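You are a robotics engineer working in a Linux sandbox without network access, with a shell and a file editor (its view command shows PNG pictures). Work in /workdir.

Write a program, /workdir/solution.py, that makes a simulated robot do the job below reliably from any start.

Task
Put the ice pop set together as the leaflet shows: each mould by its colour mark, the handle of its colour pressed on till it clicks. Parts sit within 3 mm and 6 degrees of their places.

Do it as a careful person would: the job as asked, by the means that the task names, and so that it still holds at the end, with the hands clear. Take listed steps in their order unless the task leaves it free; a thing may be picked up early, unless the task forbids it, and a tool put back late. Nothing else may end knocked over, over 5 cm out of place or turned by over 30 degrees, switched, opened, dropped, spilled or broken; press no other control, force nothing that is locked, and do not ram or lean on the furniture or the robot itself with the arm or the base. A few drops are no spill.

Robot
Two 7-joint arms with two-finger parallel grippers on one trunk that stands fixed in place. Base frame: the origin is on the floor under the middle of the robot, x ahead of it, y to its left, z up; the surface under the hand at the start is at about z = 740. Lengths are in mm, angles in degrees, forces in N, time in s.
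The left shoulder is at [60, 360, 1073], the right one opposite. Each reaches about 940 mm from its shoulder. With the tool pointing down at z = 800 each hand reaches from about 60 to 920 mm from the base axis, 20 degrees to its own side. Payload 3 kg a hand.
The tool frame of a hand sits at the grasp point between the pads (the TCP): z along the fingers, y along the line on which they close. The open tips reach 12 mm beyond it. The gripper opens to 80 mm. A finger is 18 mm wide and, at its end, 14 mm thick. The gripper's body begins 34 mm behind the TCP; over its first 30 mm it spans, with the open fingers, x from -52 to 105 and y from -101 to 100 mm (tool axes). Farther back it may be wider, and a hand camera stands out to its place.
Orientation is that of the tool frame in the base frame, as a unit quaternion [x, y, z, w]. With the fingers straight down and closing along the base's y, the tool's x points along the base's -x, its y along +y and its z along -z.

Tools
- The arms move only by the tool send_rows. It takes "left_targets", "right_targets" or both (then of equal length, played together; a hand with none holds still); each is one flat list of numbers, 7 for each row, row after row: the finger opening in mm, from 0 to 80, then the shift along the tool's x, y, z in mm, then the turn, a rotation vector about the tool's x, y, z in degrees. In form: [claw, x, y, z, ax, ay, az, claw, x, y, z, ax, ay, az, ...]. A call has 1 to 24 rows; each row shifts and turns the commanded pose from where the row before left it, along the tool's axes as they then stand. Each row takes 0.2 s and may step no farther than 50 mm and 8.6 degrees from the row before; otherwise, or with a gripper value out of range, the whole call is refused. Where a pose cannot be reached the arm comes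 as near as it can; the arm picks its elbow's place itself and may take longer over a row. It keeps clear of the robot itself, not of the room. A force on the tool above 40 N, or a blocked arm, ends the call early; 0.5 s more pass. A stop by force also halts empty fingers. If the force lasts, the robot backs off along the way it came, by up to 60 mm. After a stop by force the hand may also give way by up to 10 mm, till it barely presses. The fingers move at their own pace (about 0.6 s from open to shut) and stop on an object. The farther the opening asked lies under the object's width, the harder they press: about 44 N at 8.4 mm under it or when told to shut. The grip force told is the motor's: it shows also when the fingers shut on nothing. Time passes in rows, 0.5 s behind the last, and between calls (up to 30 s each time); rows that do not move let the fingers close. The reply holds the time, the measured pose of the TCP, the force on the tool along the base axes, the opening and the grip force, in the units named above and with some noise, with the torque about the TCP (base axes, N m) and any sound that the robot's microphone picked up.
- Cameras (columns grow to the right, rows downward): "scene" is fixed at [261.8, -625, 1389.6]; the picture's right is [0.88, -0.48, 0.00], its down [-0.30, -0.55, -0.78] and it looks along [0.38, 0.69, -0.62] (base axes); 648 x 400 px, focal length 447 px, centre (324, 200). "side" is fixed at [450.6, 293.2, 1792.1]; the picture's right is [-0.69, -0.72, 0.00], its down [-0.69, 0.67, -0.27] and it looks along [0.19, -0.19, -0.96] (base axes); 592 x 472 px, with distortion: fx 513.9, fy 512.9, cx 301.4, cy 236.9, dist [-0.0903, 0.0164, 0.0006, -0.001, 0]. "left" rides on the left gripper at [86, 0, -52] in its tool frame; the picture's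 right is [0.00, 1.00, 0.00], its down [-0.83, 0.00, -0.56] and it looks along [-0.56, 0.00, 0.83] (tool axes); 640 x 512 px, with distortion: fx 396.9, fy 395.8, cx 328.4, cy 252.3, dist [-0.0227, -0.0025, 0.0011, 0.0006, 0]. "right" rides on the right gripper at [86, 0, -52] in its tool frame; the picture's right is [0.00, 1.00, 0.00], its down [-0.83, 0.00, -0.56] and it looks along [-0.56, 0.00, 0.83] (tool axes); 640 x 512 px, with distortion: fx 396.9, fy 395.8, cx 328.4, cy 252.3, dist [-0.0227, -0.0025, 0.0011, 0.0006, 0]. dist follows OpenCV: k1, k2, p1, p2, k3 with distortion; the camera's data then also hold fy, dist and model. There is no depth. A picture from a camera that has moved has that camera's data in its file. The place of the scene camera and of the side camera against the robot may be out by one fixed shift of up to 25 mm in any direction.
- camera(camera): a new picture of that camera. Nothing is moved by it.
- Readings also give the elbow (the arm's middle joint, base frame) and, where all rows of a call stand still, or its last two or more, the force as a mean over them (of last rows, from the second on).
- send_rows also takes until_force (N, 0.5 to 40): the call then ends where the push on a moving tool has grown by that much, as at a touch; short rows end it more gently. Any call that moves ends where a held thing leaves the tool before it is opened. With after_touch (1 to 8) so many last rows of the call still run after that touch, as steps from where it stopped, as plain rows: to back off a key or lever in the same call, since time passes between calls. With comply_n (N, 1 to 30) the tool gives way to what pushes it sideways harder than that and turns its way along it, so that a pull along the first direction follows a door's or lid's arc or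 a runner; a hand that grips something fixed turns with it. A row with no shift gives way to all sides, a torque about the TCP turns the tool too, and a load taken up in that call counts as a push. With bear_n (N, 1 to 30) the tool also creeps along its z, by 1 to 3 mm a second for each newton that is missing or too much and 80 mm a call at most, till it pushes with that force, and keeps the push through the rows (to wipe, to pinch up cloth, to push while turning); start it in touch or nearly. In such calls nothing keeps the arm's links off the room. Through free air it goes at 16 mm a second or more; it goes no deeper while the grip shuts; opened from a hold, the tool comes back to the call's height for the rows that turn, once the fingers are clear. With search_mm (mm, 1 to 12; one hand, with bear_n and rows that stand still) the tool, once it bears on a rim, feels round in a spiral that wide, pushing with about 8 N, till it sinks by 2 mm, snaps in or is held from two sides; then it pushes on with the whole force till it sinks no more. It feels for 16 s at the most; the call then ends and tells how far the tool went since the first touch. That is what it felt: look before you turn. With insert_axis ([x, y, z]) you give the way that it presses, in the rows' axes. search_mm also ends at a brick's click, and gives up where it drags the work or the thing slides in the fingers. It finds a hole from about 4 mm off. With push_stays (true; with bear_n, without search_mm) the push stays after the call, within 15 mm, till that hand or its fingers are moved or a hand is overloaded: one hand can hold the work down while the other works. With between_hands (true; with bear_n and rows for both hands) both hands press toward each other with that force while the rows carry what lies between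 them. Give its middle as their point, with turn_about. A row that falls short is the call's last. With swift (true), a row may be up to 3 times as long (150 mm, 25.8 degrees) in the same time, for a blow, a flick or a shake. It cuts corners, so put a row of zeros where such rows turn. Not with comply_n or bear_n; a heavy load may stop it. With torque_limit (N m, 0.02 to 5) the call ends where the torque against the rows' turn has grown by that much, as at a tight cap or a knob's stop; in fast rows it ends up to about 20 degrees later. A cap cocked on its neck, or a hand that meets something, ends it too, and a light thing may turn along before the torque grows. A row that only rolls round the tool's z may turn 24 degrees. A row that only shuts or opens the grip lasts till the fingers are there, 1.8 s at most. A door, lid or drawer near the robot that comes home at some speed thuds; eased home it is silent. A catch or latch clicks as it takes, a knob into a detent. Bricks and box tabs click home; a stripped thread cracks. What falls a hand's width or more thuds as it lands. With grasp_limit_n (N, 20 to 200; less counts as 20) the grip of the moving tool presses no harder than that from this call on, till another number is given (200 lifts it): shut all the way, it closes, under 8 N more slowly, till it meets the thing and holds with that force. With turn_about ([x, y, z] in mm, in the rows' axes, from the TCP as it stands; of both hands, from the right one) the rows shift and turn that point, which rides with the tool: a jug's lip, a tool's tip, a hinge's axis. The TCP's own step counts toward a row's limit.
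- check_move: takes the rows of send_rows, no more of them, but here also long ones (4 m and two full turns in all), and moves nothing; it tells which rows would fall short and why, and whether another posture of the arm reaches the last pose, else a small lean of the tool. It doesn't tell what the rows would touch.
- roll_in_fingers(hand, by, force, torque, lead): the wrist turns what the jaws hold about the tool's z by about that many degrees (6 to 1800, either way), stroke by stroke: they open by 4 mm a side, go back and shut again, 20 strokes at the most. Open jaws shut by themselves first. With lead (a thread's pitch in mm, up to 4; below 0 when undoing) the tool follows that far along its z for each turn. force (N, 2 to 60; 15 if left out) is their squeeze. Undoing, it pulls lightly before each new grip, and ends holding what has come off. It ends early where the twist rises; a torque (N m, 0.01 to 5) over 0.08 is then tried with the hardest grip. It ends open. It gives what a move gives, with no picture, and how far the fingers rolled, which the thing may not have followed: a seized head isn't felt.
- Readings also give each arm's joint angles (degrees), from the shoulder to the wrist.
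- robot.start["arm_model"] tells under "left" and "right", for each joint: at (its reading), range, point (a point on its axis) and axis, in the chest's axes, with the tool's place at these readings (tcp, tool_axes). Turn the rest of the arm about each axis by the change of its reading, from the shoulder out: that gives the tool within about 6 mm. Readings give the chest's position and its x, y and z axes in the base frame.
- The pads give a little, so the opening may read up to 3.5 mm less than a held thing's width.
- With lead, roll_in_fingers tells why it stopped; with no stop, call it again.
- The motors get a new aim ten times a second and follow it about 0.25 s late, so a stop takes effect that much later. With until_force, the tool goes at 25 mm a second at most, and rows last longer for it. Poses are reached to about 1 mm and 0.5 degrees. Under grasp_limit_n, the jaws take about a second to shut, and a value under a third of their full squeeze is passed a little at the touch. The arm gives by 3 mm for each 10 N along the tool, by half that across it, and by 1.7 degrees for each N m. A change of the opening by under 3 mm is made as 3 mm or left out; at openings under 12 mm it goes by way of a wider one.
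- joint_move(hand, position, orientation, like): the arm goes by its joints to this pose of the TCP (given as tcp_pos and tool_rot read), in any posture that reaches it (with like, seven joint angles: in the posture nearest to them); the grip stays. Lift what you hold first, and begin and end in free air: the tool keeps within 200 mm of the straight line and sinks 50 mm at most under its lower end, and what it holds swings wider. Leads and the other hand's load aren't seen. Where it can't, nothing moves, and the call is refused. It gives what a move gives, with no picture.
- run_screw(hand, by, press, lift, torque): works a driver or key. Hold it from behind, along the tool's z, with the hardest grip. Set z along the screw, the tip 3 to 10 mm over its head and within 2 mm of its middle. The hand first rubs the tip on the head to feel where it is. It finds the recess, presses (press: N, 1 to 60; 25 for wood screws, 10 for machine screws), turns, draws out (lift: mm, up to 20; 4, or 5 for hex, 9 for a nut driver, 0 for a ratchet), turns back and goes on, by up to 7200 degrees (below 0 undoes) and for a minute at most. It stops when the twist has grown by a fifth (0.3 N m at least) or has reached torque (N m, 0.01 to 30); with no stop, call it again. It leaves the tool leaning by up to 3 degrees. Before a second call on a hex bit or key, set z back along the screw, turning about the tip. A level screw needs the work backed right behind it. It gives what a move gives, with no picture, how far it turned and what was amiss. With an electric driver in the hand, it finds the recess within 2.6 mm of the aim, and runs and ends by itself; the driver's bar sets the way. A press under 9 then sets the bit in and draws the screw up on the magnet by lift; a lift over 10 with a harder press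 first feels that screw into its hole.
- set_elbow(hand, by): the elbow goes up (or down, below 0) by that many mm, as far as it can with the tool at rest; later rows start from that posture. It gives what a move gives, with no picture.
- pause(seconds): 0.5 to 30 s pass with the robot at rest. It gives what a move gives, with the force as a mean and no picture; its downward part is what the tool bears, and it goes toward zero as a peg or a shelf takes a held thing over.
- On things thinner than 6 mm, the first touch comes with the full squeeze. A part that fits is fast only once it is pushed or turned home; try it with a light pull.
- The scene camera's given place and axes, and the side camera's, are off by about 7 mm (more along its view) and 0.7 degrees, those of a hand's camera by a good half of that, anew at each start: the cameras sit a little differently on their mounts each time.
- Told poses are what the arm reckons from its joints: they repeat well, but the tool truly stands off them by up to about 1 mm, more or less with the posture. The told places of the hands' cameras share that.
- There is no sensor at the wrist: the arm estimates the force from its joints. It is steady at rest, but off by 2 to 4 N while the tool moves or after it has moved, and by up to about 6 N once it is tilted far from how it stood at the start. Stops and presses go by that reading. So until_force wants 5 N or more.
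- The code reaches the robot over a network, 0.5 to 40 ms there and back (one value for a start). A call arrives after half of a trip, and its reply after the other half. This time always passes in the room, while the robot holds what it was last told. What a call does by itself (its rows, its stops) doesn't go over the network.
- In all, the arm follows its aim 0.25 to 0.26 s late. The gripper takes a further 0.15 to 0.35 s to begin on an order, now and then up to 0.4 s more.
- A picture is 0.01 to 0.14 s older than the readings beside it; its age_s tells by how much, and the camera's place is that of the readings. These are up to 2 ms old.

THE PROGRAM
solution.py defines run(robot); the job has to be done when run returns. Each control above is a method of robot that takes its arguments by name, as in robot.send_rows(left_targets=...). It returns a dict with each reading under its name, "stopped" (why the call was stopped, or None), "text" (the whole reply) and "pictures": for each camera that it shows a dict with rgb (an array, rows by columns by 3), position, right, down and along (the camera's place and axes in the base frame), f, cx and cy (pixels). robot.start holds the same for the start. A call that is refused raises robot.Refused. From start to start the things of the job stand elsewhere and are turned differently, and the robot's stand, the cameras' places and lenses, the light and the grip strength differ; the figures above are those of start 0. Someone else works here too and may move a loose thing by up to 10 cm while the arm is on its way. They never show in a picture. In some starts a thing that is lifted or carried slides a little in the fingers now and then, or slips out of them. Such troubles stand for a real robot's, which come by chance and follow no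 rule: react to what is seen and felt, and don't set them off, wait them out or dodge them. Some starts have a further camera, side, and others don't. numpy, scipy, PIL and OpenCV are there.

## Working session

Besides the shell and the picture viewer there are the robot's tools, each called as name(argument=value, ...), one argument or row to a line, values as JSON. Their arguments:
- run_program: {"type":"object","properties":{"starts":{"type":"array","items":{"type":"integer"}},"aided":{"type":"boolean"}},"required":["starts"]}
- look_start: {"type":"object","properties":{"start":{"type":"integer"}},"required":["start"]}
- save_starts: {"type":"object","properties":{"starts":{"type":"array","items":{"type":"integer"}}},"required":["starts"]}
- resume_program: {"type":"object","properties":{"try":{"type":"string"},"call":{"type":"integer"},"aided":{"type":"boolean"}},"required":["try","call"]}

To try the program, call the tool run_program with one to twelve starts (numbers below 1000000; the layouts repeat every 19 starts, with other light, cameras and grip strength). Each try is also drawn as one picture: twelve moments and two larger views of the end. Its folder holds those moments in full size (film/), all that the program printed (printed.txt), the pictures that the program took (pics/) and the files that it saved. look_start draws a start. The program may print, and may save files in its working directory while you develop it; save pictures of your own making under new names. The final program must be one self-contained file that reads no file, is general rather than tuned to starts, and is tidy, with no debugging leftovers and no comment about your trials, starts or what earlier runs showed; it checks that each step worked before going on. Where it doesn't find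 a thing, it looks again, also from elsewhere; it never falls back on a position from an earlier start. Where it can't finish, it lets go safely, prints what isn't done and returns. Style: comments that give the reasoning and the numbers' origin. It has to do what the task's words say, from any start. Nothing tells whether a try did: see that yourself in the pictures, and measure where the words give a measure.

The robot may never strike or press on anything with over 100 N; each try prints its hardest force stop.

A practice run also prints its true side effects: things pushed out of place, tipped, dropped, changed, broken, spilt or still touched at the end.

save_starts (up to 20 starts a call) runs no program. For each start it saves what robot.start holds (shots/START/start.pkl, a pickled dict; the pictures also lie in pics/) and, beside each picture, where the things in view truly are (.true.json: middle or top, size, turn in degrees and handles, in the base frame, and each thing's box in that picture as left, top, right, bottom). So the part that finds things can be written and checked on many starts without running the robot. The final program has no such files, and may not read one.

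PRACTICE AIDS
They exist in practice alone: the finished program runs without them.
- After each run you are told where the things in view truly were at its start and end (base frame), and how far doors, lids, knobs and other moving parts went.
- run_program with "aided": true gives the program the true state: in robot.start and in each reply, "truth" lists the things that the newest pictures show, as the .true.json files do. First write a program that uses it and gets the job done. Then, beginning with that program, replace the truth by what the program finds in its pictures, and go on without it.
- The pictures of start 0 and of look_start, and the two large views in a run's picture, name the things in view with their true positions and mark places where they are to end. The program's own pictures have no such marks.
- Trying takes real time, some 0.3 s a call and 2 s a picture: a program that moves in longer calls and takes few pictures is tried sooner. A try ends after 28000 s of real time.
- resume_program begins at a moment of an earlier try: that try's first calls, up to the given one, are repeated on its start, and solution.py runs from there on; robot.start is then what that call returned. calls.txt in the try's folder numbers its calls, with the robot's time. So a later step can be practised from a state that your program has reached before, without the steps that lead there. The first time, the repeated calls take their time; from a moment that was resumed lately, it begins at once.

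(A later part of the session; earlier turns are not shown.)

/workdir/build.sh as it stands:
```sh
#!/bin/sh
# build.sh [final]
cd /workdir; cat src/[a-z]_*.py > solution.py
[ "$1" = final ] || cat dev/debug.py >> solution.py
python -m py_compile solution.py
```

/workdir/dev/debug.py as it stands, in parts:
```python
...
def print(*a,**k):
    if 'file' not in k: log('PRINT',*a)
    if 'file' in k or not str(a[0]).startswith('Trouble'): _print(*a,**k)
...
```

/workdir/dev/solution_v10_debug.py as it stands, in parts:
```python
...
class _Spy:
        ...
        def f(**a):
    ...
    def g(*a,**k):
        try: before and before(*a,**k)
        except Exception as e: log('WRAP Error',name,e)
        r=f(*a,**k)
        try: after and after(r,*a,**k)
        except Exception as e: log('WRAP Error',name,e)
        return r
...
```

save_starts(
  starts=[1020,1021,1022,1023,1024,1025,1026,1027,1028,1029,1030,1031,1032,1033,1034,1035,1036,1037,1038,1039],
)

```text
shots/1020: start.pkl, pics/000_scene.true.json, pics/000_right.true.json, pics/000_left.true.json, pics/000_side.true.json
shots/1021: start.pkl, pics/000_scene.true.json, pics/000_right.true.json, pics/000_left.true.json, pics/000_side.true.json
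shots/1022: start.pkl, pics/000_scene.true.json, pics/000_right.true.json, pics/000_left.true.json, pics/000_side.true.json
shots/1023: start.pkl, pics/000_scene.true.json, pics/000_right.true.json, pics/000_left.true.json, pics/000_side.true.json
shots/1024: start.pkl, pics/000_scene.true.json, pics/000_right.true.json, pics/000_left.true.json, pics/000_side.true.json
shots/1025: start.pkl, pics/000_scene.true.json, pics/000_right.true.json, pics/000_left.true.json, pics/000_side.true.json
shots/1026: start.pkl, pics/000_scene.true.json, pics/000_right.true.json, pics/000_left.true.json, pics/000_side.true.json
shots/1027: start.pkl, pics/000_scene.true.json, pics/000_right.true.json, pics/000_left.true.json, pics/000_side.true.json
shots/1028: start.pkl, pics/000_scene.true.json, pics/000_right.true.json, pics/000_left.true.json, pics/000_side.true.json
shots/1029: start.pkl, pics/000_scene.true.json, pics/000_right.true.json, pics/000_left.true.json, pics/000_side.true.json
shots/1030: start.pkl, pics/000_scene.true.json, pics/000_right.true.json, pics/000_left.true.json, pics/000_side.true.json
shots/1031: start.pkl, pics/000_scene.true.json, pics/000_right.true.json, pics/000_left.true.json, pics/000_side.true.json
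shots/1032: start.pkl, pics/000_scene.true.json, pics/000_right.true.json, pics/000_left.true.json, pics/000_side.true.json
shots/1033: start.pkl, pics/000_scene.true.json, pics/000_right.true.json, pics/000_left.true.json, pics/000_side.true.json
shots/1034: start.pkl, pics/000_scene.true.json, pics/000_right.true.json, pics/000_left.true.json, pics/000_side.true.json
shots/1035: start.pkl, pics/000_scene.true.json, pics/000_right.true.json, pics/000_left.true.json, pics/000_side.true.json
shots/1036: start.pkl, pics/000_scene.true.json, pics/000_right.true.json, pics/000_left.true.json, pics/000_side.true.json
shots/1037: start.pkl, pics/000_scene.true.json, pics/000_right.true.json, pics/000_left.true.json, pics/000_side.true.json
shots/1038: start.pkl, pics/000_scene.true.json, pics/000_right.true.json, pics/000_left.true.json, pics/000_side.true.json
shots/1039: start.pkl, pics/000_scene.true.json, pics/000_right.true.json, pics/000_left.true.json, pics/000_side.true.json
```

save_starts(
  starts=[1040,1041,1042,1043,1044,1045,1046,1047,1048,1049,1050,1051,1052,1053,1054,1055,1056,1057,1058,1059],
)

```text
shots/1040: start.pkl, pics/000_scene.true.json, pics/000_right.true.json, pics/000_left.true.json, pics/000_side.true.json
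shots/1041: start.pkl, pics/000_scene.true.json, pics/000_right.true.json, pics/000_left.true.json, pics/000_side.true.json
shots/1042: start.pkl, pics/000_scene.true.json, pics/000_right.true.json, pics/000_left.true.json, pics/000_side.true.json
shots/1043: start.pkl, pics/000_scene.true.json, pics/000_right.true.json, pics/000_left.true.json, pics/000_side.true.json
shots/1044: start.pkl, pics/000_scene.true.json, pics/000_right.true.json, pics/000_left.true.json, pics/000_side.true.json
shots/1045: start.pkl, pics/000_scene.true.json, pics/000_right.true.json, pics/000_left.true.json, pics/000_side.true.json
shots/1046: start.pkl, pics/000_scene.true.json, pics/000_right.true.json, pics/000_left.true.json, pics/000_side.true.json
shots/1047: start.pkl, pics/000_scene.true.json, pics/000_right.true.json, pics/000_left.true.json, pics/000_side.true.json
shots/1048: start.pkl, pics/000_scene.true.json, pics/000_right.true.json, pics/000_left.true.json, pics/000_side.true.json
shots/1049: start.pkl, pics/000_scene.true.json, pics/000_right.true.json, pics/000_left.true.json, pics/000_side.true.json
shots/1050: start.pkl, pics/000_scene.true.json, pics/000_right.true.json, pics/000_left.true.json, pics/000_side.true.json
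shots/1051: start.pkl, pics/000_scene.true.json, pics/000_right.true.json, pics/000_left.true.json, pics/000_side.true.json
shots/1052: start.pkl, pics/000_scene.true.json, pics/000_right.true.json, pics/000_left.true.json, pics/000_side.true.json
shots/1053: start.pkl, pics/000_scene.true.json, pics/000_right.true.json, pics/000_left.true.json, pics/000_side.true.json
shots/1054: start.pkl, pics/000_scene.true.json, pics/000_right.true.json, pics/000_left.true.json, pics/000_side.true.json
shots/1055: start.pkl, pics/000_scene.true.json, pics/000_right.true.json, pics/000_left.true.json, pics/000_side.true.json
shots/1056: start.pkl, pics/000_scene.true.json, pics/000_right.true.json, pics/000_left.true.json, pics/000_side.true.json
shots/1057: start.pkl, pics/000_scene.true.json, pics/000_right.true.json, pics/000_left.true.json, pics/000_side.true.json
shots/1058: start.pkl, pics/000_scene.true.json, pics/000_right.true.json, pics/000_left.true.json, pics/000_side.true.json
shots/1059: start.pkl, pics/000_scene.true.json, pics/000_right.true.json, pics/000_left.true.json, pics/000_side.true.json
```

save_starts(
  starts=[1060,1061,1062,1063,1064,1065,1066,1067,1068,1069,1070,1071,1072,1073,1074,1075,1076,1077,1078,1079],
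)

```text
shots/1060: start.pkl, pics/000_scene.true.json, pics/000_right.true.json, pics/000_left.true.json, pics/000_side.true.json
shots/1061: start.pkl, pics/000_scene.true.json, pics/000_right.true.json, pics/000_left.true.json, pics/000_side.true.json
shots/1062: start.pkl, pics/000_scene.true.json, pics/000_right.true.json, pics/000_left.true.json, pics/000_side.true.json
shots/1063: start.pkl, pics/000_scene.true.json, pics/000_right.true.json, pics/000_left.true.json, pics/000_side.true.json
shots/1064: start.pkl, pics/000_scene.true.json, pics/000_right.true.json, pics/000_left.true.json, pics/000_side.true.json
shots/1065: start.pkl, pics/000_scene.true.json, pics/000_right.true.json, pics/000_left.true.json, pics/000_side.true.json
shots/1066: start.pkl, pics/000_scene.true.json, pics/000_right.true.json, pics/000_left.true.json, pics/000_side.true.json
shots/1067: start.pkl, pics/000_scene.true.json, pics/000_right.true.json, pics/000_left.true.json, pics/000_side.true.json
shots/1068: start.pkl, pics/000_scene.true.json, pics/000_right.true.json, pics/000_left.true.json, pics/000_side.true.json
shots/1069: start.pkl, pics/000_scene.true.json, pics/000_right.true.json, pics/000_left.true.json, pics/000_side.true.json
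shots/1070: start.pkl, pics/000_scene.true.json, pics/000_right.true.json, pics/000_left.true.json, pics/000_side.true.json
shots/1071: start.pkl, pics/000_scene.true.json, pics/000_right.true.json, pics/000_left.true.json, pics/000_side.true.json
shots/1072: start.pkl, pics/000_scene.true.json, pics/000_right.true.json, pics/000_left.true.json, pics/000_side.true.json
shots/1073: start.pkl, pics/000_scene.true.json, pics/000_right.true.json, pics/000_left.true.json, pics/000_side.true.json
shots/1074: start.pkl, pics/000_scene.true.json, pics/000_right.true.json, pics/000_left.true.json, pics/000_side.true.json
shots/1075: start.pkl, pics/000_scene.true.json, pics/000_right.true.json, pics/000_left.true.json, pics/000_side.true.json
shots/1076: start.pkl, pics/000_scene.true.json, pics/000_right.true.json, pics/000_left.true.json, pics/000_side.true.json
shots/1077: start.pkl, pics/000_scene.true.json, pics/000_right.true.json, pics/000_left.true.json, pics/000_side.true.json
shots/1078: start.pkl, pics/000_scene.true.json, pics/000_right.true.json, pics/000_left.true.json, pics/000_side.true.json
shots/1079: start.pkl, pics/000_scene.true.json, pics/000_right.true.json, pics/000_left.true.json, pics/000_side.true.json
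```

save_starts(
  starts=[1080,1081,1082,1083,1084,1085,1086,1087,1088,1089,1090,1091,1092,1093,1094,1095,1096,1097,1098,1099],
)

```text
shots/1080: start.pkl, pics/000_scene.true.json, pics/000_right.true.json, pics/000_left.true.json, pics/000_side.true.json
shots/1081: start.pkl, pics/000_scene.true.json, pics/000_right.true.json, pics/000_left.true.json, pics/000_side.true.json
shots/1082: start.pkl, pics/000_scene.true.json, pics/000_right.true.json, pics/000_left.true.json, pics/000_side.true.json
shots/1083: start.pkl, pics/000_scene.true.json, pics/000_right.true.json, pics/000_left.true.json, pics/000_side.true.json
shots/1084: start.pkl, pics/000_scene.true.json, pics/000_right.true.json, pics/000_left.true.json, pics/000_side.true.json
shots/1085: start.pkl, pics/000_scene.true.json, pics/000_right.true.json, pics/000_left.true.json, pics/000_side.true.json
shots/1086: start.pkl, pics/000_scene.true.json, pics/000_right.true.json, pics/000_left.true.json, pics/000_side.true.json
shots/1087: start.pkl, pics/000_scene.true.json, pics/000_right.true.json, pics/000_left.true.json, pics/000_side.true.json
shots/1088: start.pkl, pics/000_scene.true.json, pics/000_right.true.json, pics/000_left.true.json, pics/000_side.true.json
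shots/1089: start.pkl, pics/000_scene.true.json, pics/000_right.true.json, pics/000_left.true.json, pics/000_side.true.json
shots/1090: start.pkl, pics/000_scene.true.json, pics/000_right.true.json, pics/000_left.true.json, pics/000_side.true.json
shots/1091: start.pkl, pics/000_scene.true.json, pics/000_right.true.json, pics/000_left.true.json, pics/000_side.true.json
shots/1092: start.pkl, pics/000_scene.true.json, pics/000_right.true.json, pics/000_left.true.json, pics/000_side.true.json
shots/1093: start.pkl, pics/000_scene.true.json, pics/000_right.true.json, pics/000_left.true.json, pics/000_side.true.json
shots/1094: start.pkl, pics/000_scene.true.json, pics/000_right.true.json, pics/000_left.true.json, pics/000_side.true.json
shots/1095: start.pkl, pics/000_scene.true.json, pics/000_right.true.json, pics/000_left.true.json, pics/000_side.true.json
shots/1096: start.pkl, pics/000_scene.true.json, pics/000_right.true.json, pics/000_left.true.json, pics/000_side.true.json
shots/1097: start.pkl, pics/000_scene.true.json, pics/000_right.true.json, pics/000_left.true.json, pics/000_side.true.json
shots/1098: start.pkl, pics/000_scene.true.json, pics/000_right.true.json, pics/000_left.true.json, pics/000_side.true.json
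shots/1099: start.pkl, pics/000_scene.true.json, pics/000_right.true.json, pics/000_left.true.json, pics/000_side.true.json
```

save_starts(
  starts=[1100,1101,1102,1103,1104,1105,1106,1107,1108,1109,1110,1111,1112,1113,1114,1115,1116,1117,1118,1119],
)

```text
shots/1100: start.pkl, pics/000_scene.true.json, pics/000_right.true.json, pics/000_left.true.json, pics/000_side.true.json
shots/1101: start.pkl, pics/000_scene.true.json, pics/000_right.true.json, pics/000_left.true.json, pics/000_side.true.json
shots/1102: start.pkl, pics/000_scene.true.json, pics/000_right.true.json, pics/000_left.true.json, pics/000_side.true.json
shots/1103: start.pkl, pics/000_scene.true.json, pics/000_right.true.json, pics/000_left.true.json, pics/000_side.true.json
shots/1104: start.pkl, pics/000_scene.true.json, pics/000_right.true.json, pics/000_left.true.json, pics/000_side.true.json
shots/1105: start.pkl, pics/000_scene.true.json, pics/000_right.true.json, pics/000_left.true.json, pics/000_side.true.json
shots/1106: start.pkl, pics/000_scene.true.json, pics/000_right.true.json, pics/000_left.true.json, pics/000_side.true.json
shots/1107: start.pkl, pics/000_scene.true.json, pics/000_right.true.json, pics/000_left.true.json, pics/000_side.true.json
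shots/1108: start.pkl, pics/000_scene.true.json, pics/000_right.true.json, pics/000_left.true.json, pics/000_side.true.json
shots/1109: start.pkl, pics/000_scene.true.json, pics/000_right.true.json, pics/000_left.true.json, pics/000_side.true.json
shots/1110: start.pkl, pics/000_scene.true.json, pics/000_right.true.json, pics/000_left.true.json, pics/000_side.true.json
shots/1111: start.pkl, pics/000_scene.true.json, pics/000_right.true.json, pics/000_left.true.json, pics/000_side.true.json
shots/1112: start.pkl, pics/000_scene.true.json, pics/000_right.true.json, pics/000_left.true.json, pics/000_side.true.json
shots/1113: start.pkl, pics/000_scene.true.json, pics/000_right.true.json, pics/000_left.true.json, pics/000_side.true.json
shots/1114: start.pkl, pics/000_scene.true.json, pics/000_right.true.json, pics/000_left.true.json, pics/000_side.true.json
shots/1115: start.pkl, pics/000_scene.true.json, pics/000_right.true.json, pics/000_left.true.json, pics/000_side.true.json
shots/1116: start.pkl, pics/000_scene.true.json, pics/000_right.true.json, pics/000_left.true.json, pics/000_side.true.json
shots/1117: start.pkl, pics/000_scene.true.json, pics/000_right.true.json, pics/000_left.true.json, pics/000_side.true.json
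shots/1118: start.pkl, pics/000_scene.true.json, pics/000_right.true.json, pics/000_left.true.json, pics/000_side.true.json
shots/1119: start.pkl, pics/000_scene.true.json, pics/000_right.true.json, pics/000_left.true.json, pics/000_side.true.json
```

```bash
cd /workdir && cat > dev/t44.py <<'E'
"""camera statistics of start pictures"""
import cv2,glob,numpy as np,os,pickle
def stats(f):
    im=cv2.imread(f)[...,::-1].astype(np.float32);hi,lo=im.max(2),im.min(2)
    m=(lo>.7*hi)&(hi>30)&(hi<240);g=np.median(im[m],0) if m.any() else np.ones(3)
    y=im.mean(2);d=y-cv2.GaussianBlur(y,(0,0),2);noise=1.48*np.median(np.abs(d[m]))
    cr=(im[...,0]-im[...,2]);cn=1.48*np.median(np.abs((cr-cv2.GaussianBlur(cr,(0,0),3))[m]))
    roi=y[380:,:];g1=np.hypot(*np.gradient(cv2.GaussianBlur(roi,(0,0),.5)));g2=np.hypot(*np.gradient(cv2.GaussianBlur(roi,(0,0),2.5)))
    k=g2>np.percentile(g2,99);sharp=np.percentile(g1[k],80)/np.percentile(g2[k],80)
    return [g.mean(),g[0]/g[2],g[1]/np.sqrt(g[0]*g[2]),noise,cn,sharp,(lo>250).mean()*100]
names='grey R/B G noise cnoise sharp white%'.split()
def table(dirs): return {(d,s):stats(f'{d}/pics/000_{s}.png') for d in dirs for s in('left','right')}
A=table(sorted(glob.glob('runs/01[01345]_*')));B=table(sorted(glob.glob('shots/1[01]??')))
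a,b=np.array(list(A.values())),np.array(list(B.values()));K=list(B)
for i,n in enumerate(names):
    o=np.argsort(b[:,i]);f=lambda k:'%s%s %.2f'%(K[k][0][-4:],K[k][1][0],b[k,i])
    print(n,'tested %.2f..%.2f'%(a[:,i].min(),a[:,i].max()),'| low',[f(k) for k in o[:3]],'high',[f(k) for k in o[::-1][:3]])
pickle.dump(B,open('my/t44.pkl','wb'))
E
python dev/t44.py
```

```text
grey tested 97.33..160.00 | low ['1097l 93.00', '1092l 94.33', '1054l 94.67'] high ['1086r 162.00', '1010r 159.33', '1002r 159.00']
R/B tested 0.81..1.21 | low ['1022r 0.76', '1108l 0.77', '1119r 0.78'] high ['1034l 1.26', '1112r 1.14', '1084l 1.14']
G tested 0.97..1.05 | low ['1112r 0.96', '1034l 0.97', '1049l 0.98'] high ['1015r 1.05', '1063r 1.05', '1012r 1.05']
noise tested 0.85..2.98 | low ['1034r 0.76', '1092r 0.79', '1083l 0.81'] high ['1094l 3.02', '1029r 3.00', '1010l 2.99']
cnoise tested 0.74..1.97 | low ['1034r 0.71', '1092r 0.72', '1083l 0.72'] high ['1029r 2.08', '1055l 1.98', '1038r 1.95']
sharp tested 1.93..3.11 | low ['1006r 1.90', '1023r 1.94', '1035r 1.97'] high ['1033l 3.39', '1068l 3.34', '1048r 3.27']
white% tested 0.00..7.43 | low ['1000l 0.00', '1001l 0.00', '1001r 0.00'] high ['1057r 10.78', '1010r 8.21', '1036r 7.48']
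```

```bash
cd /workdir && ./build.sh && (OMP_NUM_THREADS=1 timeout 560 python dev/fake.py 008_start104 60:end | tail -5; grep -E 'PRINT|Traceback|Error|END|camera error' /tmp/fake/log.txt | cut -c1-150); rm -rf dev/src_v14; cp -r src dev/src_v14
```

```text
[  15   15.0   11]    camera error [0.2, -0.41, 0.21, -0.03, -0.04, 0.11]
[  38   38.0   23]    camera error [-0.95, 0.62, 0.52, 0.12, 0.13, 0.08]
[  60   59.0   57] END
```

run_program(
  starts=[159,163,1097,1086,1022,1108,1034,1094,1029,1006,1057,1010],
)

```text
start 159: the program ran to its end; ended at 904 s after 539 calls; force stops 0; side effects: none; picture: runs/022_start159/film.png
truly, at the start (base frame, mm): ice pop stand middle [636.0, 66.0, 775.0], turned 141.0 degrees; red ice pop mould middle [580.0, 354.0, 758.0], turned -82.0 degrees; orange ice pop mould middle [681.0, 449.0, 758.0], turned -82.0 degrees; yellow ice pop mould middle [591.0, 274.0, 758.0], turned -82.0 degrees; green ice pop mould middle [704.0, 290.0, 758.0], turned -82.0 degrees; blue ice pop mould middle [568.0, 433.0, 758.0], turned -82.0 degrees; purple ice pop mould middle [692.0, 370.0, 758.0], turned -82.0 degrees; red ice pop handle middle [732.0, -403.0, 762.0], turned -64.0 degrees; orange ice pop handle middle [615.0, -403.0, 762.0], turned -85.0 degrees; yellow ice pop handle middle [698.0, -136.0, 802.0], turned 67.0 degrees; green ice pop handle middle [581.0, -264.0, 762.0], turned -172.0 degrees; blue ice pop handle middle [713.0, -262.0, 803.0], turned -90.0 degrees; purple ice pop handle middle [643.0, -182.0, 803.0], turned -90.0 degrees; handle drainer middle [678.0, -262.0, 773.0], turned -90.0 degrees; mould tray middle [636.0, 361.0, 747.0], turned -82.0 degrees; pop leaflet middle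 [905.0, 91.0, 873.0], turned -86.0 degrees
truly, at the end (base frame, mm): ice pop stand middle [637.0, 66.0, 775.0], turned 141.0 degrees; red ice pop mould middle [675.0, -1.0, 793.0], turned -40.0 degrees; orange ice pop mould middle [619.0, 44.0, 793.0], turned 141.0 degrees; yellow ice pop mould middle [563.0, 89.0, 793.0], turned -39.0 degrees; green ice pop mould middle [712.0, 43.0, 793.0], turned 141.0 degrees; blue ice pop mould middle [656.0, 89.0, 793.0], turned -40.0 degrees; purple ice pop mould middle [600.0, 134.0, 793.0], turned -40.0 degrees; red ice pop handle middle [675.0, -1.0, 829.0], turned -39.0 degrees; orange ice pop handle middle [619.0, 44.0, 829.0], turned -39.0 degrees; yellow ice pop handle middle [563.0, 89.0, 829.0], turned 141.0 degrees; green ice pop handle middle [712.0, 43.0, 829.0], turned 140.0 degrees; blue ice pop handle middle [656.0, 89.0, 829.0], turned -40.0 degrees; purple ice pop handle middle [600.0, 134.0, 829.0], turned -39.0 degrees; mould tray middle [636.0, 361.0, 747.0], turned -82.0 degrees; handle drainer middle [678.0, -261.0, 773.0], turned -90.0 degrees
All moulds are in and all handles clicked on.

start 163: the program ran to its end; ended at 872 s after 528 calls; force stops 0; side effects: none; picture: runs/022_start163/film.png
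truly, at the start (base frame, mm): ice pop stand middle [695.0, 101.0, 775.0], turned 168.0 degrees; red ice pop mould middle [592.0, 397.0, 758.0], turned -99.0 degrees; orange ice pop mould middle [717.0, 458.0, 758.0], turned -99.0 degrees; yellow ice pop mould middle [579.0, 318.0, 758.0], turned -99.0 degrees; green ice pop mould middle [692.0, 300.0, 758.0], turned -99.0 degrees; blue ice pop mould middle [605.0, 476.0, 758.0], turned -99.0 degrees; purple ice pop mould middle [705.0, 379.0, 758.0], turned -99.0 degrees; red ice pop handle middle [721.0, -278.0, 803.0], turned -99.0 degrees; orange ice pop handle middle [633.0, -331.0, 759.0], turned 50.0 degrees; yellow ice pop handle middle [747.0, -120.0, 803.0], turned -99.0 degrees; green ice pop handle middle [607.0, -179.0, 762.0], turned -38.0 degrees; blue ice pop handle middle [734.0, -199.0, 803.0], turned -99.0 degrees; purple ice pop handle middle [678.0, -108.0, 803.0], turned -99.0 degrees; handle drainer middle [699.0, -193.0, 773.0], turned -99.0 degrees; mould tray middle [648.0, 388.0, 747.0], turned -99.0 degrees
truly, at the end (base frame, mm): ice pop stand middle [696.0, 102.0, 775.0], turned 168.0 degrees; red ice pop mould middle [760.0, 59.0, 793.0], turned -12.0 degrees; orange ice pop mould middle [689.0, 73.0, 793.0], turned -12.0 degrees; yellow ice pop mould middle [619.0, 87.0, 793.0], turned -12.0 degrees; green ice pop mould middle [772.0, 115.0, 793.0], turned -11.0 degrees; blue ice pop mould middle [702.0, 129.0, 793.0], turned -12.0 degrees; purple ice pop mould middle [631.0, 144.0, 793.0], turned -12.0 degrees; red ice pop handle middle [760.0, 59.0, 829.0], turned 168.0 degrees; orange ice pop handle middle [689.0, 73.0, 829.0], turned 168.0 degrees; yellow ice pop handle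 middle [619.0, 87.0, 829.0], turned 167.0 degrees; green ice pop handle middle [772.0, 115.0, 829.0], turned -11.0 degrees; blue ice pop handle middle [702.0, 129.0, 829.0], turned -12.0 degrees; purple ice pop handle middle [631.0, 144.0, 829.0], turned -12.0 degrees; mould tray middle [648.0, 388.0, 747.0], turned -99.0 degrees; handle drainer middle [699.0, -193.0, 773.0], turned -99.0 degrees
All moulds are in and all handles clicked on.

start 1097: the program ran to its end; ended at 771 s after 458 calls; force stops 0; side effects: none; picture: runs/022_start1097/film.png
truly, at the start (base frame, mm): ice pop stand middle [648.0, 13.0, 775.0], turned -17.0 degrees; red ice pop mould middle [608.0, 304.0, 758.0], turned -97.0 degrees; orange ice pop mould middle [730.0, 370.0, 758.0], turned -97.0 degrees; yellow ice pop mould middle [598.0, 224.0, 758.0], turned -97.0 degrees; green ice pop mould middle [711.0, 211.0, 758.0], turned -97.0 degrees; blue ice pop mould middle [617.0, 383.0, 758.0], turned -97.0 degrees; purple ice pop mould middle [721.0, 291.0, 758.0], turned -97.0 degrees; red ice pop handle middle [714.0, -394.0, 803.0], turned 99.0 degrees; orange ice pop handle middle [575.0, -313.0, 759.0], turned -123.0 degrees; yellow ice pop handle middle [711.0, -191.0, 803.0], turned -91.0 degrees; green ice pop handle middle [640.0, -270.0, 803.0], turned -91.0 degrees; blue ice pop handle middle [710.0, -271.0, 803.0], turned -91.0 degrees; purple ice pop handle middle [641.0, -190.0, 803.0], turned -91.0 degrees; handle drainer middle [675.0, -271.0, 773.0], turned -91.0 degrees; mould tray middle [664.0, 297.0, 747.0], turned -97.0 degrees
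truly, at the end (base frame, mm): ice pop stand middle [648.0, 14.0, 775.0], turned -17.0 degrees; red ice pop mould middle [587.0, 61.0, 793.0], turned -17.0 degrees; orange ice pop mould middle [657.0, 41.0, 793.0], turned -16.0 degrees; yellow ice pop mould middle [726.0, 20.0, 793.0], turned -16.0 degrees; green ice pop mould middle [570.0, 6.0, 793.0], turned 164.0 degrees; blue ice pop mould middle [639.0, -15.0, 793.0], turned 163.0 degrees; purple ice pop mould middle [709.0, -34.0, 793.0], turned -16.0 degrees; red ice pop handle middle [587.0, 61.0, 829.0], turned 164.0 degrees; orange ice pop handle middle [657.0, 41.0, 829.0], turned -16.0 degrees; yellow ice pop handle middle [726.0, 20.0, 829.0], turned -17.0 degrees; green ice pop handle middle [570.0, 6.0, 829.0], turned -17.0 degrees; blue ice pop handle middle [639.0, -15.0, 829.0], turned -16.0 degrees; purple ice pop handle middle [709.0, -34.0, 829.0], turned 163.0 degrees; handle drainer middle [676.0, -271.0, 773.0], turned -91.0 degrees; mould tray middle [664.0, 297.0, 747.0], turned -97.0 degrees
All moulds are in and all handles clicked on.

start 1086: the program ran to its end; ended at 828 s after 496 calls; force stops 0; side effects: none; picture: runs/022_start1086/film.png
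truly, at the start (base frame, mm): ice pop stand middle [663.0, 93.0, 775.0], turned 166.0 degrees; red ice pop mould middle [571.0, 421.0, 758.0], turned -82.0 degrees; orange ice pop mould middle [673.0, 515.0, 758.0], turned -82.0 degrees; yellow ice pop mould middle [582.0, 341.0, 758.0], turned -82.0 degrees; green ice pop mould middle [695.0, 357.0, 758.0], turned -82.0 degrees; blue ice pop mould middle [560.0, 500.0, 758.0], turned -82.0 degrees; purple ice pop mould middle [684.0, 436.0, 758.0], turned -82.0 degrees; red ice pop handle middle [735.0, -359.0, 759.0], turned 111.0 degrees; orange ice pop handle middle [648.0, -294.0, 803.0], turned -87.0 degrees; yellow ice pop handle middle [711.0, -131.0, 803.0], turned -87.0 degrees; green ice pop handle middle [581.0, -245.0, 759.0], turned -56.0 degrees; blue ice pop handle middle [714.0, -211.0, 803.0], turned -87.0 degrees; purple ice pop handle middle [583.0, -97.0, 762.0], turned 124.0 degrees; mould tray middle [627.0, 428.0, 747.0], turned -82.0 degrees; handle drainer middle [679.0, -212.0, 773.0], turned -87.0 degrees
truly, at the end (base frame, mm): ice pop stand middle [664.0, 93.0, 775.0], turned 166.0 degrees; red ice pop mould middle [727.0, 48.0, 793.0], turned -14.0 degrees; orange ice pop mould middle [657.0, 65.0, 793.0], turned -15.0 degrees; yellow ice pop mould middle [588.0, 83.0, 793.0], turned 167.0 degrees; green ice pop mould middle [741.0, 104.0, 793.0], turned -14.0 degrees; blue ice pop mould middle [672.0, 122.0, 793.0], turned -14.0 degrees; purple ice pop mould middle [602.0, 140.0, 793.0], turned -14.0 degrees; red ice pop handle middle [727.0, 48.0, 829.0], turned 166.0 degrees; orange ice pop handle middle [657.0, 65.0, 829.0], turned -15.0 degrees; yellow ice pop handle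 middle [588.0, 83.0, 829.0], turned -15.0 degrees; green ice pop handle middle [741.0, 104.0, 829.0], turned 166.0 degrees; blue ice pop handle middle [672.0, 122.0, 829.0], turned -15.0 degrees; purple ice pop handle middle [602.0, 140.0, 829.0], turned 166.0 degrees; mould tray middle [627.0, 428.0, 747.0], turned -82.0 degrees; handle drainer middle [680.0, -212.0, 773.0], turned -88.0 degrees
All moulds are in and all handles clicked on.

start 1022: the program ran to its end; ended at 754 s after 453 calls; force stops 0; side effects: none; picture: runs/022_start1022/film.png
truly, at the start (base frame, mm): ice pop stand middle [678.0, 65.0, 775.0], turned -171.0 degrees; red ice pop mould middle [600.0, 343.0, 758.0], turned -80.0 degrees; orange ice pop mould middle [699.0, 441.0, 758.0], turned -80.0 degrees; yellow ice pop mould middle [613.0, 264.0, 758.0], turned -80.0 degrees; green ice pop mould middle [726.0, 283.0, 758.0], turned -80.0 degrees; blue ice pop mould middle [586.0, 422.0, 758.0], turned -80.0 degrees; purple ice pop mould middle [712.0, 362.0, 758.0], turned -80.0 degrees; red ice pop handle middle [765.0, -321.0, 803.0], turned -80.0 degrees; orange ice pop handle middle [696.0, -333.0, 803.0], turned -80.0 degrees; yellow ice pop handle middle [738.0, -163.0, 803.0], turned -80.0 degrees; green ice pop handle middle [639.0, -257.0, 764.0], turned 127.0 degrees; blue ice pop handle middle [752.0, -242.0, 803.0], turned -80.0 degrees; purple ice pop handle middle [654.0, -128.0, 801.0], turned 56.0 degrees; mould tray middle [656.0, 353.0, 747.0], turned -80.0 degrees; handle drainer middle [717.0, -248.0, 773.0], turned -80.0 degrees
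truly, at the end (base frame, mm): ice pop stand middle [678.0, 65.0, 775.0], turned -171.0 degrees; red ice pop mould middle [754.0, 48.0, 793.0], turned 9.0 degrees; orange ice pop mould middle [683.0, 36.0, 793.0], turned 10.0 degrees; yellow ice pop mould middle [611.0, 24.0, 793.0], turned -171.0 degrees; green ice pop mould middle [744.0, 106.0, 793.0], turned 10.0 degrees; blue ice pop mould middle [674.0, 93.0, 793.0], turned 9.0 degrees; purple ice pop mould middle [602.0, 81.0, 793.0], turned 9.0 degrees; red ice pop handle middle [754.0, 48.0, 829.0], turned 9.0 degrees; orange ice pop handle middle [683.0, 36.0, 829.0], turned 9.0 degrees; yellow ice pop handle middle [611.0, 24.0, 829.0], turned -171.0 degrees; green ice pop handle middle [744.0, 106.0, 829.0], turned 10.0 degrees; blue ice pop handle middle [674.0, 93.0, 829.0], turned 10.0 degrees; purple ice pop handle middle [602.0, 81.0, 829.0], turned 9.0 degrees; mould tray middle [656.0, 353.0, 747.0], turned -80.0 degrees; handle drainer middle [717.0, -248.0, 773.0], turned -80.0 degrees
All moulds are in and all handles clicked on.

start 1108: the program ran to its end; ended at 911 s after 545 calls; force stops 0; side effects: none; picture: runs/022_start1108/film.png
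truly, at the start (base frame, mm): ice pop stand middle [691.0, 131.0, 775.0], turned 24.0 degrees; red ice pop mould middle [637.0, 406.0, 758.0], turned -96.0 degrees; orange ice pop mould middle [759.0, 474.0, 758.0], turned -96.0 degrees; yellow ice pop mould middle [629.0, 327.0, 758.0], turned -96.0 degrees; green ice pop mould middle [742.0, 314.0, 758.0], turned -96.0 degrees; blue ice pop mould middle [646.0, 486.0, 758.0], turned -96.0 degrees; purple ice pop mould middle [751.0, 394.0, 758.0], turned -96.0 degrees; red ice pop handle middle [811.0, -385.0, 769.0], turned -74.0 degrees; orange ice pop handle middle [633.0, -259.0, 761.0], turned 45.0 degrees; yellow ice pop handle middle [768.0, -138.0, 803.0], turned -91.0 degrees; green ice pop handle middle [696.0, -216.0, 803.0], turned -91.0 degrees; blue ice pop handle middle [766.0, -218.0, 803.0], turned -91.0 degrees; purple ice pop handle middle [651.0, -85.0, 759.0], turned -81.0 degrees; freezer door middle [-4.0, 683.0, 888.0], turned to 111.0 degrees (shut 0.0, open 135.0); handle drainer middle [731.0, -217.0, 773.0], turned -91.0 degrees
truly, at the end (base frame, mm): ice pop stand middle [693.0, 130.0, 775.0], turned 25.0 degrees; red ice pop mould middle [616.0, 127.0, 793.0], turned -156.0 degrees; orange ice pop mould middle [682.0, 157.0, 793.0], turned 24.0 degrees; yellow ice pop mould middle [746.0, 186.0, 793.0], turned 24.0 degrees; green ice pop mould middle [640.0, 74.0, 793.0], turned 25.0 degrees; blue ice pop mould middle [704.0, 103.0, 793.0], turned 25.0 degrees; purple ice pop mould middle [771.0, 134.0, 793.0], turned 25.0 degrees; red ice pop handle middle [616.0, 127.0, 829.0], turned 25.0 degrees; orange ice pop handle middle [682.0, 157.0, 829.0], turned -155.0 degrees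; yellow ice pop handle middle [746.0, 186.0, 829.0], turned -155.0 degrees; green ice pop handle middle [640.0, 74.0, 829.0], turned -155.0 degrees; blue ice pop handle middle [704.0, 103.0, 829.0], turned -156.0 degrees; purple ice pop handle middle [771.0, 134.0, 829.0], turned 26.0 degrees; mould tray middle [694.0, 400.0, 747.0], turned -96.0 degrees; handle drainer middle [731.0, -217.0, 773.0], turned -92.0 degrees
truly, parts that move: freezer door turns from 0 (shut) to 135 (open) degrees: 111 at the start, 111 to 111 on the way, 111 at the end
All moulds are in and all handles clicked on.

start 1034: the program ran to its end; ended at 831 s after 509 calls; force stops 0; side effects: none; picture: runs/022_start1034/film.png
truly, at the start (base frame, mm): ice pop stand middle [678.0, 137.0, 775.0], turned -137.0 degrees; red ice pop mould middle [599.0, 454.0, 758.0], turned -74.0 degrees; orange ice pop mould middle [686.0, 563.0, 758.0], turned -74.0 degrees; yellow ice pop mould middle [621.0, 377.0, 758.0], turned -74.0 degrees; green ice pop mould middle [730.0, 409.0, 758.0], turned -74.0 degrees; blue ice pop mould middle [576.0, 531.0, 758.0], turned -74.0 degrees; purple ice pop mould middle [708.0, 486.0, 758.0], turned -74.0 degrees; red ice pop handle middle [731.0, -331.0, 759.0], turned 91.0 degrees; orange ice pop handle middle [601.0, -313.0, 759.0], turned -123.0 degrees; yellow ice pop handle middle [740.0, -104.0, 803.0], turned -92.0 degrees; green ice pop handle middle [668.0, -182.0, 803.0], turned -92.0 degrees; blue ice pop handle middle [738.0, -184.0, 803.0], turned -92.0 degrees; purple ice pop handle middle [625.0, -103.0, 764.0], turned 98.0 degrees; mould tray middle [653.0, 470.0, 747.0], turned -74.0 degrees
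truly, at the end (base frame, mm): ice pop stand middle [679.0, 137.0, 775.0], turned -137.0 degrees; red ice pop mould middle [751.0, 165.0, 793.0], turned 43.0 degrees; orange ice pop mould middle [699.0, 115.0, 793.0], turned 43.0 degrees; yellow ice pop mould middle [645.0, 66.0, 793.0], turned 44.0 degrees; green ice pop mould middle [712.0, 207.0, 793.0], turned 43.0 degrees; blue ice pop mould middle [660.0, 159.0, 793.0], turned 42.0 degrees; purple ice pop mould middle [606.0, 110.0, 793.0], turned 42.0 degrees; red ice pop handle middle [751.0, 165.0, 829.0], turned 42.0 degrees; orange ice pop handle middle [699.0, 115.0, 829.0], turned -138.0 degrees; yellow ice pop handle middle [645.0, 66.0, 829.0], turned -137.0 degrees; green ice pop handle middle [712.0, 207.0, 829.0], turned -138.0 degrees; blue ice pop handle middle [660.0, 159.0, 829.0], turned -137.0 degrees; purple ice pop handle middle [606.0, 110.0, 829.0], turned -138.0 degrees; mould tray middle [653.0, 470.0, 747.0], turned -74.0 degrees; handle drainer middle [703.0, -183.0, 773.0], turned -92.0 degrees
All moulds are in and all handles clicked on.

start 1094: the program ran to its end; ended at 851 s after 523 calls; force stops 0; side effects: none; picture: runs/022_start1094/film.png
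truly, at the start (base frame, mm): ice pop stand middle [695.0, 101.0, 775.0], turned 168.0 degrees; red ice pop mould middle [592.0, 397.0, 758.0], turned -99.0 degrees; orange ice pop mould middle [717.0, 458.0, 758.0], turned -99.0 degrees; yellow ice pop mould middle [579.0, 318.0, 758.0], turned -99.0 degrees; green ice pop mould middle [692.0, 300.0, 758.0], turned -99.0 degrees; blue ice pop mould middle [605.0, 476.0, 758.0], turned -99.0 degrees; purple ice pop mould middle [705.0, 379.0, 758.0], turned -99.0 degrees; red ice pop handle middle [721.0, -278.0, 803.0], turned -99.0 degrees; orange ice pop handle middle [633.0, -331.0, 759.0], turned 50.0 degrees; yellow ice pop handle middle [747.0, -120.0, 803.0], turned -99.0 degrees; green ice pop handle middle [607.0, -179.0, 762.0], turned -38.0 degrees; blue ice pop handle middle [734.0, -199.0, 803.0], turned -99.0 degrees; purple ice pop handle middle [678.0, -108.0, 803.0], turned -99.0 degrees; mould tray middle [648.0, 388.0, 747.0], turned -99.0 degrees; handle drainer middle [699.0, -193.0, 773.0], turned -99.0 degrees; pop leaflet middle [949.0, 142.0, 873.0], turned -93.0 degrees
truly, at the end (base frame, mm): ice pop stand middle [696.0, 101.0, 775.0], turned 168.0 degrees; red ice pop mould middle [761.0, 57.0, 793.0], turned -12.0 degrees; orange ice pop mould middle [691.0, 72.0, 793.0], turned -12.0 degrees; yellow ice pop mould middle [619.0, 88.0, 793.0], turned -11.0 degrees; green ice pop mould middle [772.0, 114.0, 793.0], turned -12.0 degrees; blue ice pop mould middle [702.0, 129.0, 793.0], turned -11.0 degrees; purple ice pop mould middle [632.0, 143.0, 793.0], turned -12.0 degrees; red ice pop handle middle [761.0, 57.0, 829.0], turned -12.0 degrees; orange ice pop handle middle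 [691.0, 72.0, 829.0], turned 168.0 degrees; yellow ice pop handle middle [619.0, 88.0, 829.0], turned 168.0 degrees; green ice pop handle middle [772.0, 114.0, 829.0], turned -12.0 degrees; blue ice pop handle middle [702.0, 129.0, 829.0], turned -12.0 degrees; purple ice pop handle middle [632.0, 143.0, 829.0], turned -11.0 degrees; mould tray middle [648.0, 388.0, 747.0], turned -99.0 degrees; handle drainer middle [699.0, -192.0, 773.0], turned -99.0 degrees
All moulds are in and all handles clicked on.

start 1029: the program ran to its end; ended at 839 s after 498 calls; force stops 0; side effects: none; picture: runs/022_start1029/film.png
truly, at the start (base frame, mm): ice pop stand middle [664.0, 93.0, 775.0], turned 166.0 degrees; red ice pop mould middle [571.0, 420.0, 758.0], turned -82.0 degrees; orange ice pop mould middle [673.0, 515.0, 758.0], turned -82.0 degrees; yellow ice pop mould middle [582.0, 341.0, 758.0], turned -82.0 degrees; green ice pop mould middle [695.0, 357.0, 758.0], turned -82.0 degrees; blue ice pop mould middle [560.0, 500.0, 758.0], turned -82.0 degrees; purple ice pop mould middle [684.0, 436.0, 758.0], turned -82.0 degrees; red ice pop handle middle [735.0, -360.0, 759.0], turned 111.0 degrees; orange ice pop handle middle [648.0, -294.0, 803.0], turned -87.0 degrees; yellow ice pop handle middle [711.0, -131.0, 803.0], turned -87.0 degrees; green ice pop handle middle [581.0, -245.0, 759.0], turned -56.0 degrees; blue ice pop handle middle [714.0, -211.0, 803.0], turned -87.0 degrees; purple ice pop handle middle [583.0, -97.0, 762.0], turned 124.0 degrees; handle drainer middle [679.0, -212.0, 773.0], turned -87.0 degrees; mould tray middle [628.0, 428.0, 747.0], turned -82.0 degrees
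truly, at the end (base frame, mm): ice pop stand middle [665.0, 93.0, 775.0], turned 166.0 degrees; red ice pop mould middle [727.0, 47.0, 793.0], turned -14.0 degrees; orange ice pop mould middle [658.0, 64.0, 793.0], turned -14.0 degrees; yellow ice pop mould middle [588.0, 83.0, 793.0], turned 166.0 degrees; green ice pop mould middle [742.0, 103.0, 793.0], turned -13.0 degrees; blue ice pop mould middle [672.0, 120.0, 793.0], turned -15.0 degrees; purple ice pop mould middle [602.0, 139.0, 793.0], turned -15.0 degrees; red ice pop handle middle [727.0, 47.0, 829.0], turned -14.0 degrees; orange ice pop handle middle [658.0, 64.0, 829.0], turned -14.0 degrees; yellow ice pop handle middle [588.0, 83.0, 829.0], turned -15.0 degrees; green ice pop handle middle [742.0, 103.0, 829.0], turned -13.0 degrees; blue ice pop handle middle [672.0, 120.0, 829.0], turned -14.0 degrees; purple ice pop handle middle [602.0, 139.0, 829.0], turned -14.0 degrees; mould tray middle [628.0, 428.0, 747.0], turned -82.0 degrees; handle drainer middle [680.0, -213.0, 773.0], turned -87.0 degrees
All moulds are in and all handles clicked on.

start 1006: the program ran to its end; ended at 801 s after 478 calls; force stops 0; side effects: none; picture: runs/022_start1006/film.png
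truly, at the start (base frame, mm): ice pop stand middle [666.0, 94.0, 775.0], turned -132.0 degrees; red ice pop mould middle [585.0, 393.0, 758.0], turned -74.0 degrees; orange ice pop mould middle [673.0, 501.0, 758.0], turned -74.0 degrees; yellow ice pop mould middle [607.0, 316.0, 758.0], turned -74.0 degrees; green ice pop mould middle [717.0, 348.0, 758.0], turned -74.0 degrees; blue ice pop mould middle [563.0, 470.0, 758.0], turned -74.0 degrees; purple ice pop mould middle [695.0, 424.0, 758.0], turned -74.0 degrees; red ice pop handle middle [735.0, -278.0, 803.0], turned -75.0 degrees; orange ice pop handle middle [624.0, -326.0, 763.0], turned 173.0 degrees; yellow ice pop handle middle [695.0, -123.0, 803.0], turned -75.0 degrees; green ice pop handle middle [647.0, -218.0, 803.0], turned -75.0 degrees; blue ice pop handle middle [715.0, -200.0, 803.0], turned -75.0 degrees; purple ice pop handle middle [590.0, -167.0, 759.0], turned -75.0 degrees; handle drainer middle [681.0, -209.0, 773.0], turned -75.0 degrees; mould tray middle [640.0, 409.0, 747.0], turned -74.0 degrees; pop leaflet middle [926.0, -19.0, 873.0], turned -88.0 degrees
truly, at the end (base frame, mm): ice pop stand middle [667.0, 95.0, 775.0], turned -132.0 degrees; red ice pop mould middle [736.0, 129.0, 793.0], turned 48.0 degrees; orange ice pop mould middle [688.0, 75.0, 793.0], turned 49.0 degrees; yellow ice pop mould middle [640.0, 21.0, 793.0], turned -131.0 degrees; green ice pop mould middle [692.0, 167.0, 793.0], turned 48.0 degrees; blue ice pop mould middle [645.0, 113.0, 793.0], turned 48.0 degrees; purple ice pop mould middle [598.0, 60.0, 793.0], turned 48.0 degrees; red ice pop handle middle [736.0, 129.0, 829.0], turned -132.0 degrees; orange ice pop handle middle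 [688.0, 75.0, 829.0], turned -132.0 degrees; yellow ice pop handle middle [640.0, 21.0, 829.0], turned -132.0 degrees; green ice pop handle middle [692.0, 167.0, 829.0], turned -132.0 degrees; blue ice pop handle middle [645.0, 113.0, 829.0], turned 49.0 degrees; purple ice pop handle middle [598.0, 60.0, 829.0], turned 49.0 degrees; mould tray middle [640.0, 409.0, 747.0], turned -74.0 degrees; handle drainer middle [681.0, -209.0, 773.0], turned -75.0 degrees
All moulds are in and all handles clicked on.

start 1057: the program ran to its end; ended at 866 s after 525 calls; force stops 0; side effects: none; picture: runs/022_start1057/film.png
truly, at the start (base frame, mm): ice pop stand middle [600.0, 102.0, 775.0], turned 152.0 degrees; red ice pop mould middle [623.0, 406.0, 758.0], turned -102.0 degrees; orange ice pop mould middle [751.0, 461.0, 758.0], turned -102.0 degrees; yellow ice pop mould middle [607.0, 328.0, 758.0], turned -102.0 degrees; green ice pop mould middle [718.0, 304.0, 758.0], turned -102.0 degrees; blue ice pop mould middle [639.0, 484.0, 758.0], turned -102.0 degrees; purple ice pop mould middle [735.0, 383.0, 758.0], turned -102.0 degrees; red ice pop handle middle [696.0, -297.0, 803.0], turned -92.0 degrees; orange ice pop handle middle [632.0, -335.0, 803.0], turned -40.0 degrees; yellow ice pop handle middle [702.0, -137.0, 803.0], turned -92.0 degrees; green ice pop handle middle [581.0, -222.0, 763.0], turned -157.0 degrees; blue ice pop handle middle [699.0, -217.0, 803.0], turned -92.0 degrees; purple ice pop handle middle [586.0, -88.0, 759.0], turned 177.0 degrees; handle drainer middle [664.0, -216.0, 773.0], turned -92.0 degrees; mould tray middle [679.0, 394.0, 747.0], turned -102.0 degrees; pop leaflet middle [938.0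, 0.0, 873.0], turned -88.0 degrees
truly, at the end (base frame, mm): ice pop stand middle [600.0, 102.0, 775.0], turned 152.0 degrees; red ice pop mould middle [650.0, 43.0, 793.0], turned 152.0 degrees; orange ice pop mould middle [586.0, 76.0, 793.0], turned 152.0 degrees; yellow ice pop mould middle [523.0, 110.0, 793.0], turned 152.0 degrees; green ice pop mould middle [677.0, 94.0, 793.0], turned -28.0 degrees; blue ice pop mould middle [614.0, 129.0, 793.0], turned -28.0 degrees; purple ice pop mould middle [550.0, 162.0, 793.0], turned -28.0 degrees; red ice pop handle middle [650.0, 43.0, 829.0], turned -28.0 degrees; orange ice pop handle middle [586.0, 76.0, 829.0], turned -28.0 degrees; yellow ice pop handle middle [523.0, 110.0, 829.0], turned -28.0 degrees; green ice pop handle middle [677.0, 94.0, 829.0], turned -28.0 degrees; blue ice pop handle middle [614.0, 129.0, 829.0], turned -28.0 degrees; purple ice pop handle middle [550.0, 162.0, 829.0], turned -28.0 degrees; mould tray middle [679.0, 394.0, 747.0], turned -102.0 degrees; handle drainer middle [664.0, -216.0, 773.0], turned -92.0 degrees
All moulds are in and all handles clicked on.

start 1010: the program ran to its end; ended at 844 s after 497 calls; force stops 0; side effects: none; picture: runs/022_start1010/film.png
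truly, at the start (base frame, mm): ice pop stand middle [663.0, 93.0, 775.0], turned 166.0 degrees; red ice pop mould middle [571.0, 421.0, 758.0], turned -82.0 degrees; orange ice pop mould middle [673.0, 515.0, 758.0], turned -82.0 degrees; yellow ice pop mould middle [582.0, 341.0, 758.0], turned -82.0 degrees; green ice pop mould middle [695.0, 357.0, 758.0], turned -82.0 degrees; blue ice pop mould middle [560.0, 500.0, 758.0], turned -82.0 degrees; purple ice pop mould middle [684.0, 436.0, 758.0], turned -82.0 degrees; red ice pop handle middle [735.0, -359.0, 759.0], turned 111.0 degrees; orange ice pop handle middle [648.0, -294.0, 803.0], turned -87.0 degrees; yellow ice pop handle middle [711.0, -131.0, 803.0], turned -87.0 degrees; green ice pop handle middle [581.0, -245.0, 759.0], turned -56.0 degrees; blue ice pop handle middle [714.0, -211.0, 803.0], turned -87.0 degrees; purple ice pop handle middle [583.0, -97.0, 762.0], turned 124.0 degrees; mould tray middle [627.0, 428.0, 747.0], turned -82.0 degrees; handle drainer middle [679.0, -212.0, 773.0], turned -87.0 degrees
truly, at the end (base frame, mm): ice pop stand middle [664.0, 93.0, 775.0], turned 166.0 degrees; red ice pop mould middle [727.0, 48.0, 793.0], turned -14.0 degrees; orange ice pop mould middle [658.0, 64.0, 793.0], turned -14.0 degrees; yellow ice pop mould middle [588.0, 81.0, 793.0], turned 166.0 degrees; green ice pop mould middle [741.0, 103.0, 793.0], turned -14.0 degrees; blue ice pop mould middle [672.0, 120.0, 793.0], turned -14.0 degrees; purple ice pop mould middle [602.0, 138.0, 793.0], turned -14.0 degrees; red ice pop handle middle [727.0, 48.0, 829.0], turned 166.0 degrees; orange ice pop handle middle [658.0, 64.0, 829.0], turned -14.0 degrees; yellow ice pop handle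 middle [588.0, 81.0, 829.0], turned -15.0 degrees; green ice pop handle middle [741.0, 103.0, 829.0], turned -13.0 degrees; blue ice pop handle middle [672.0, 120.0, 829.0], turned -14.0 degrees; purple ice pop handle middle [602.0, 138.0, 829.0], turned -14.0 degrees; mould tray middle [627.0, 428.0, 747.0], turned -82.0 degrees; handle drainer middle [650.0, -211.0, 773.0], turned -89.0 degrees
All moulds are in and all handles clicked on.
```

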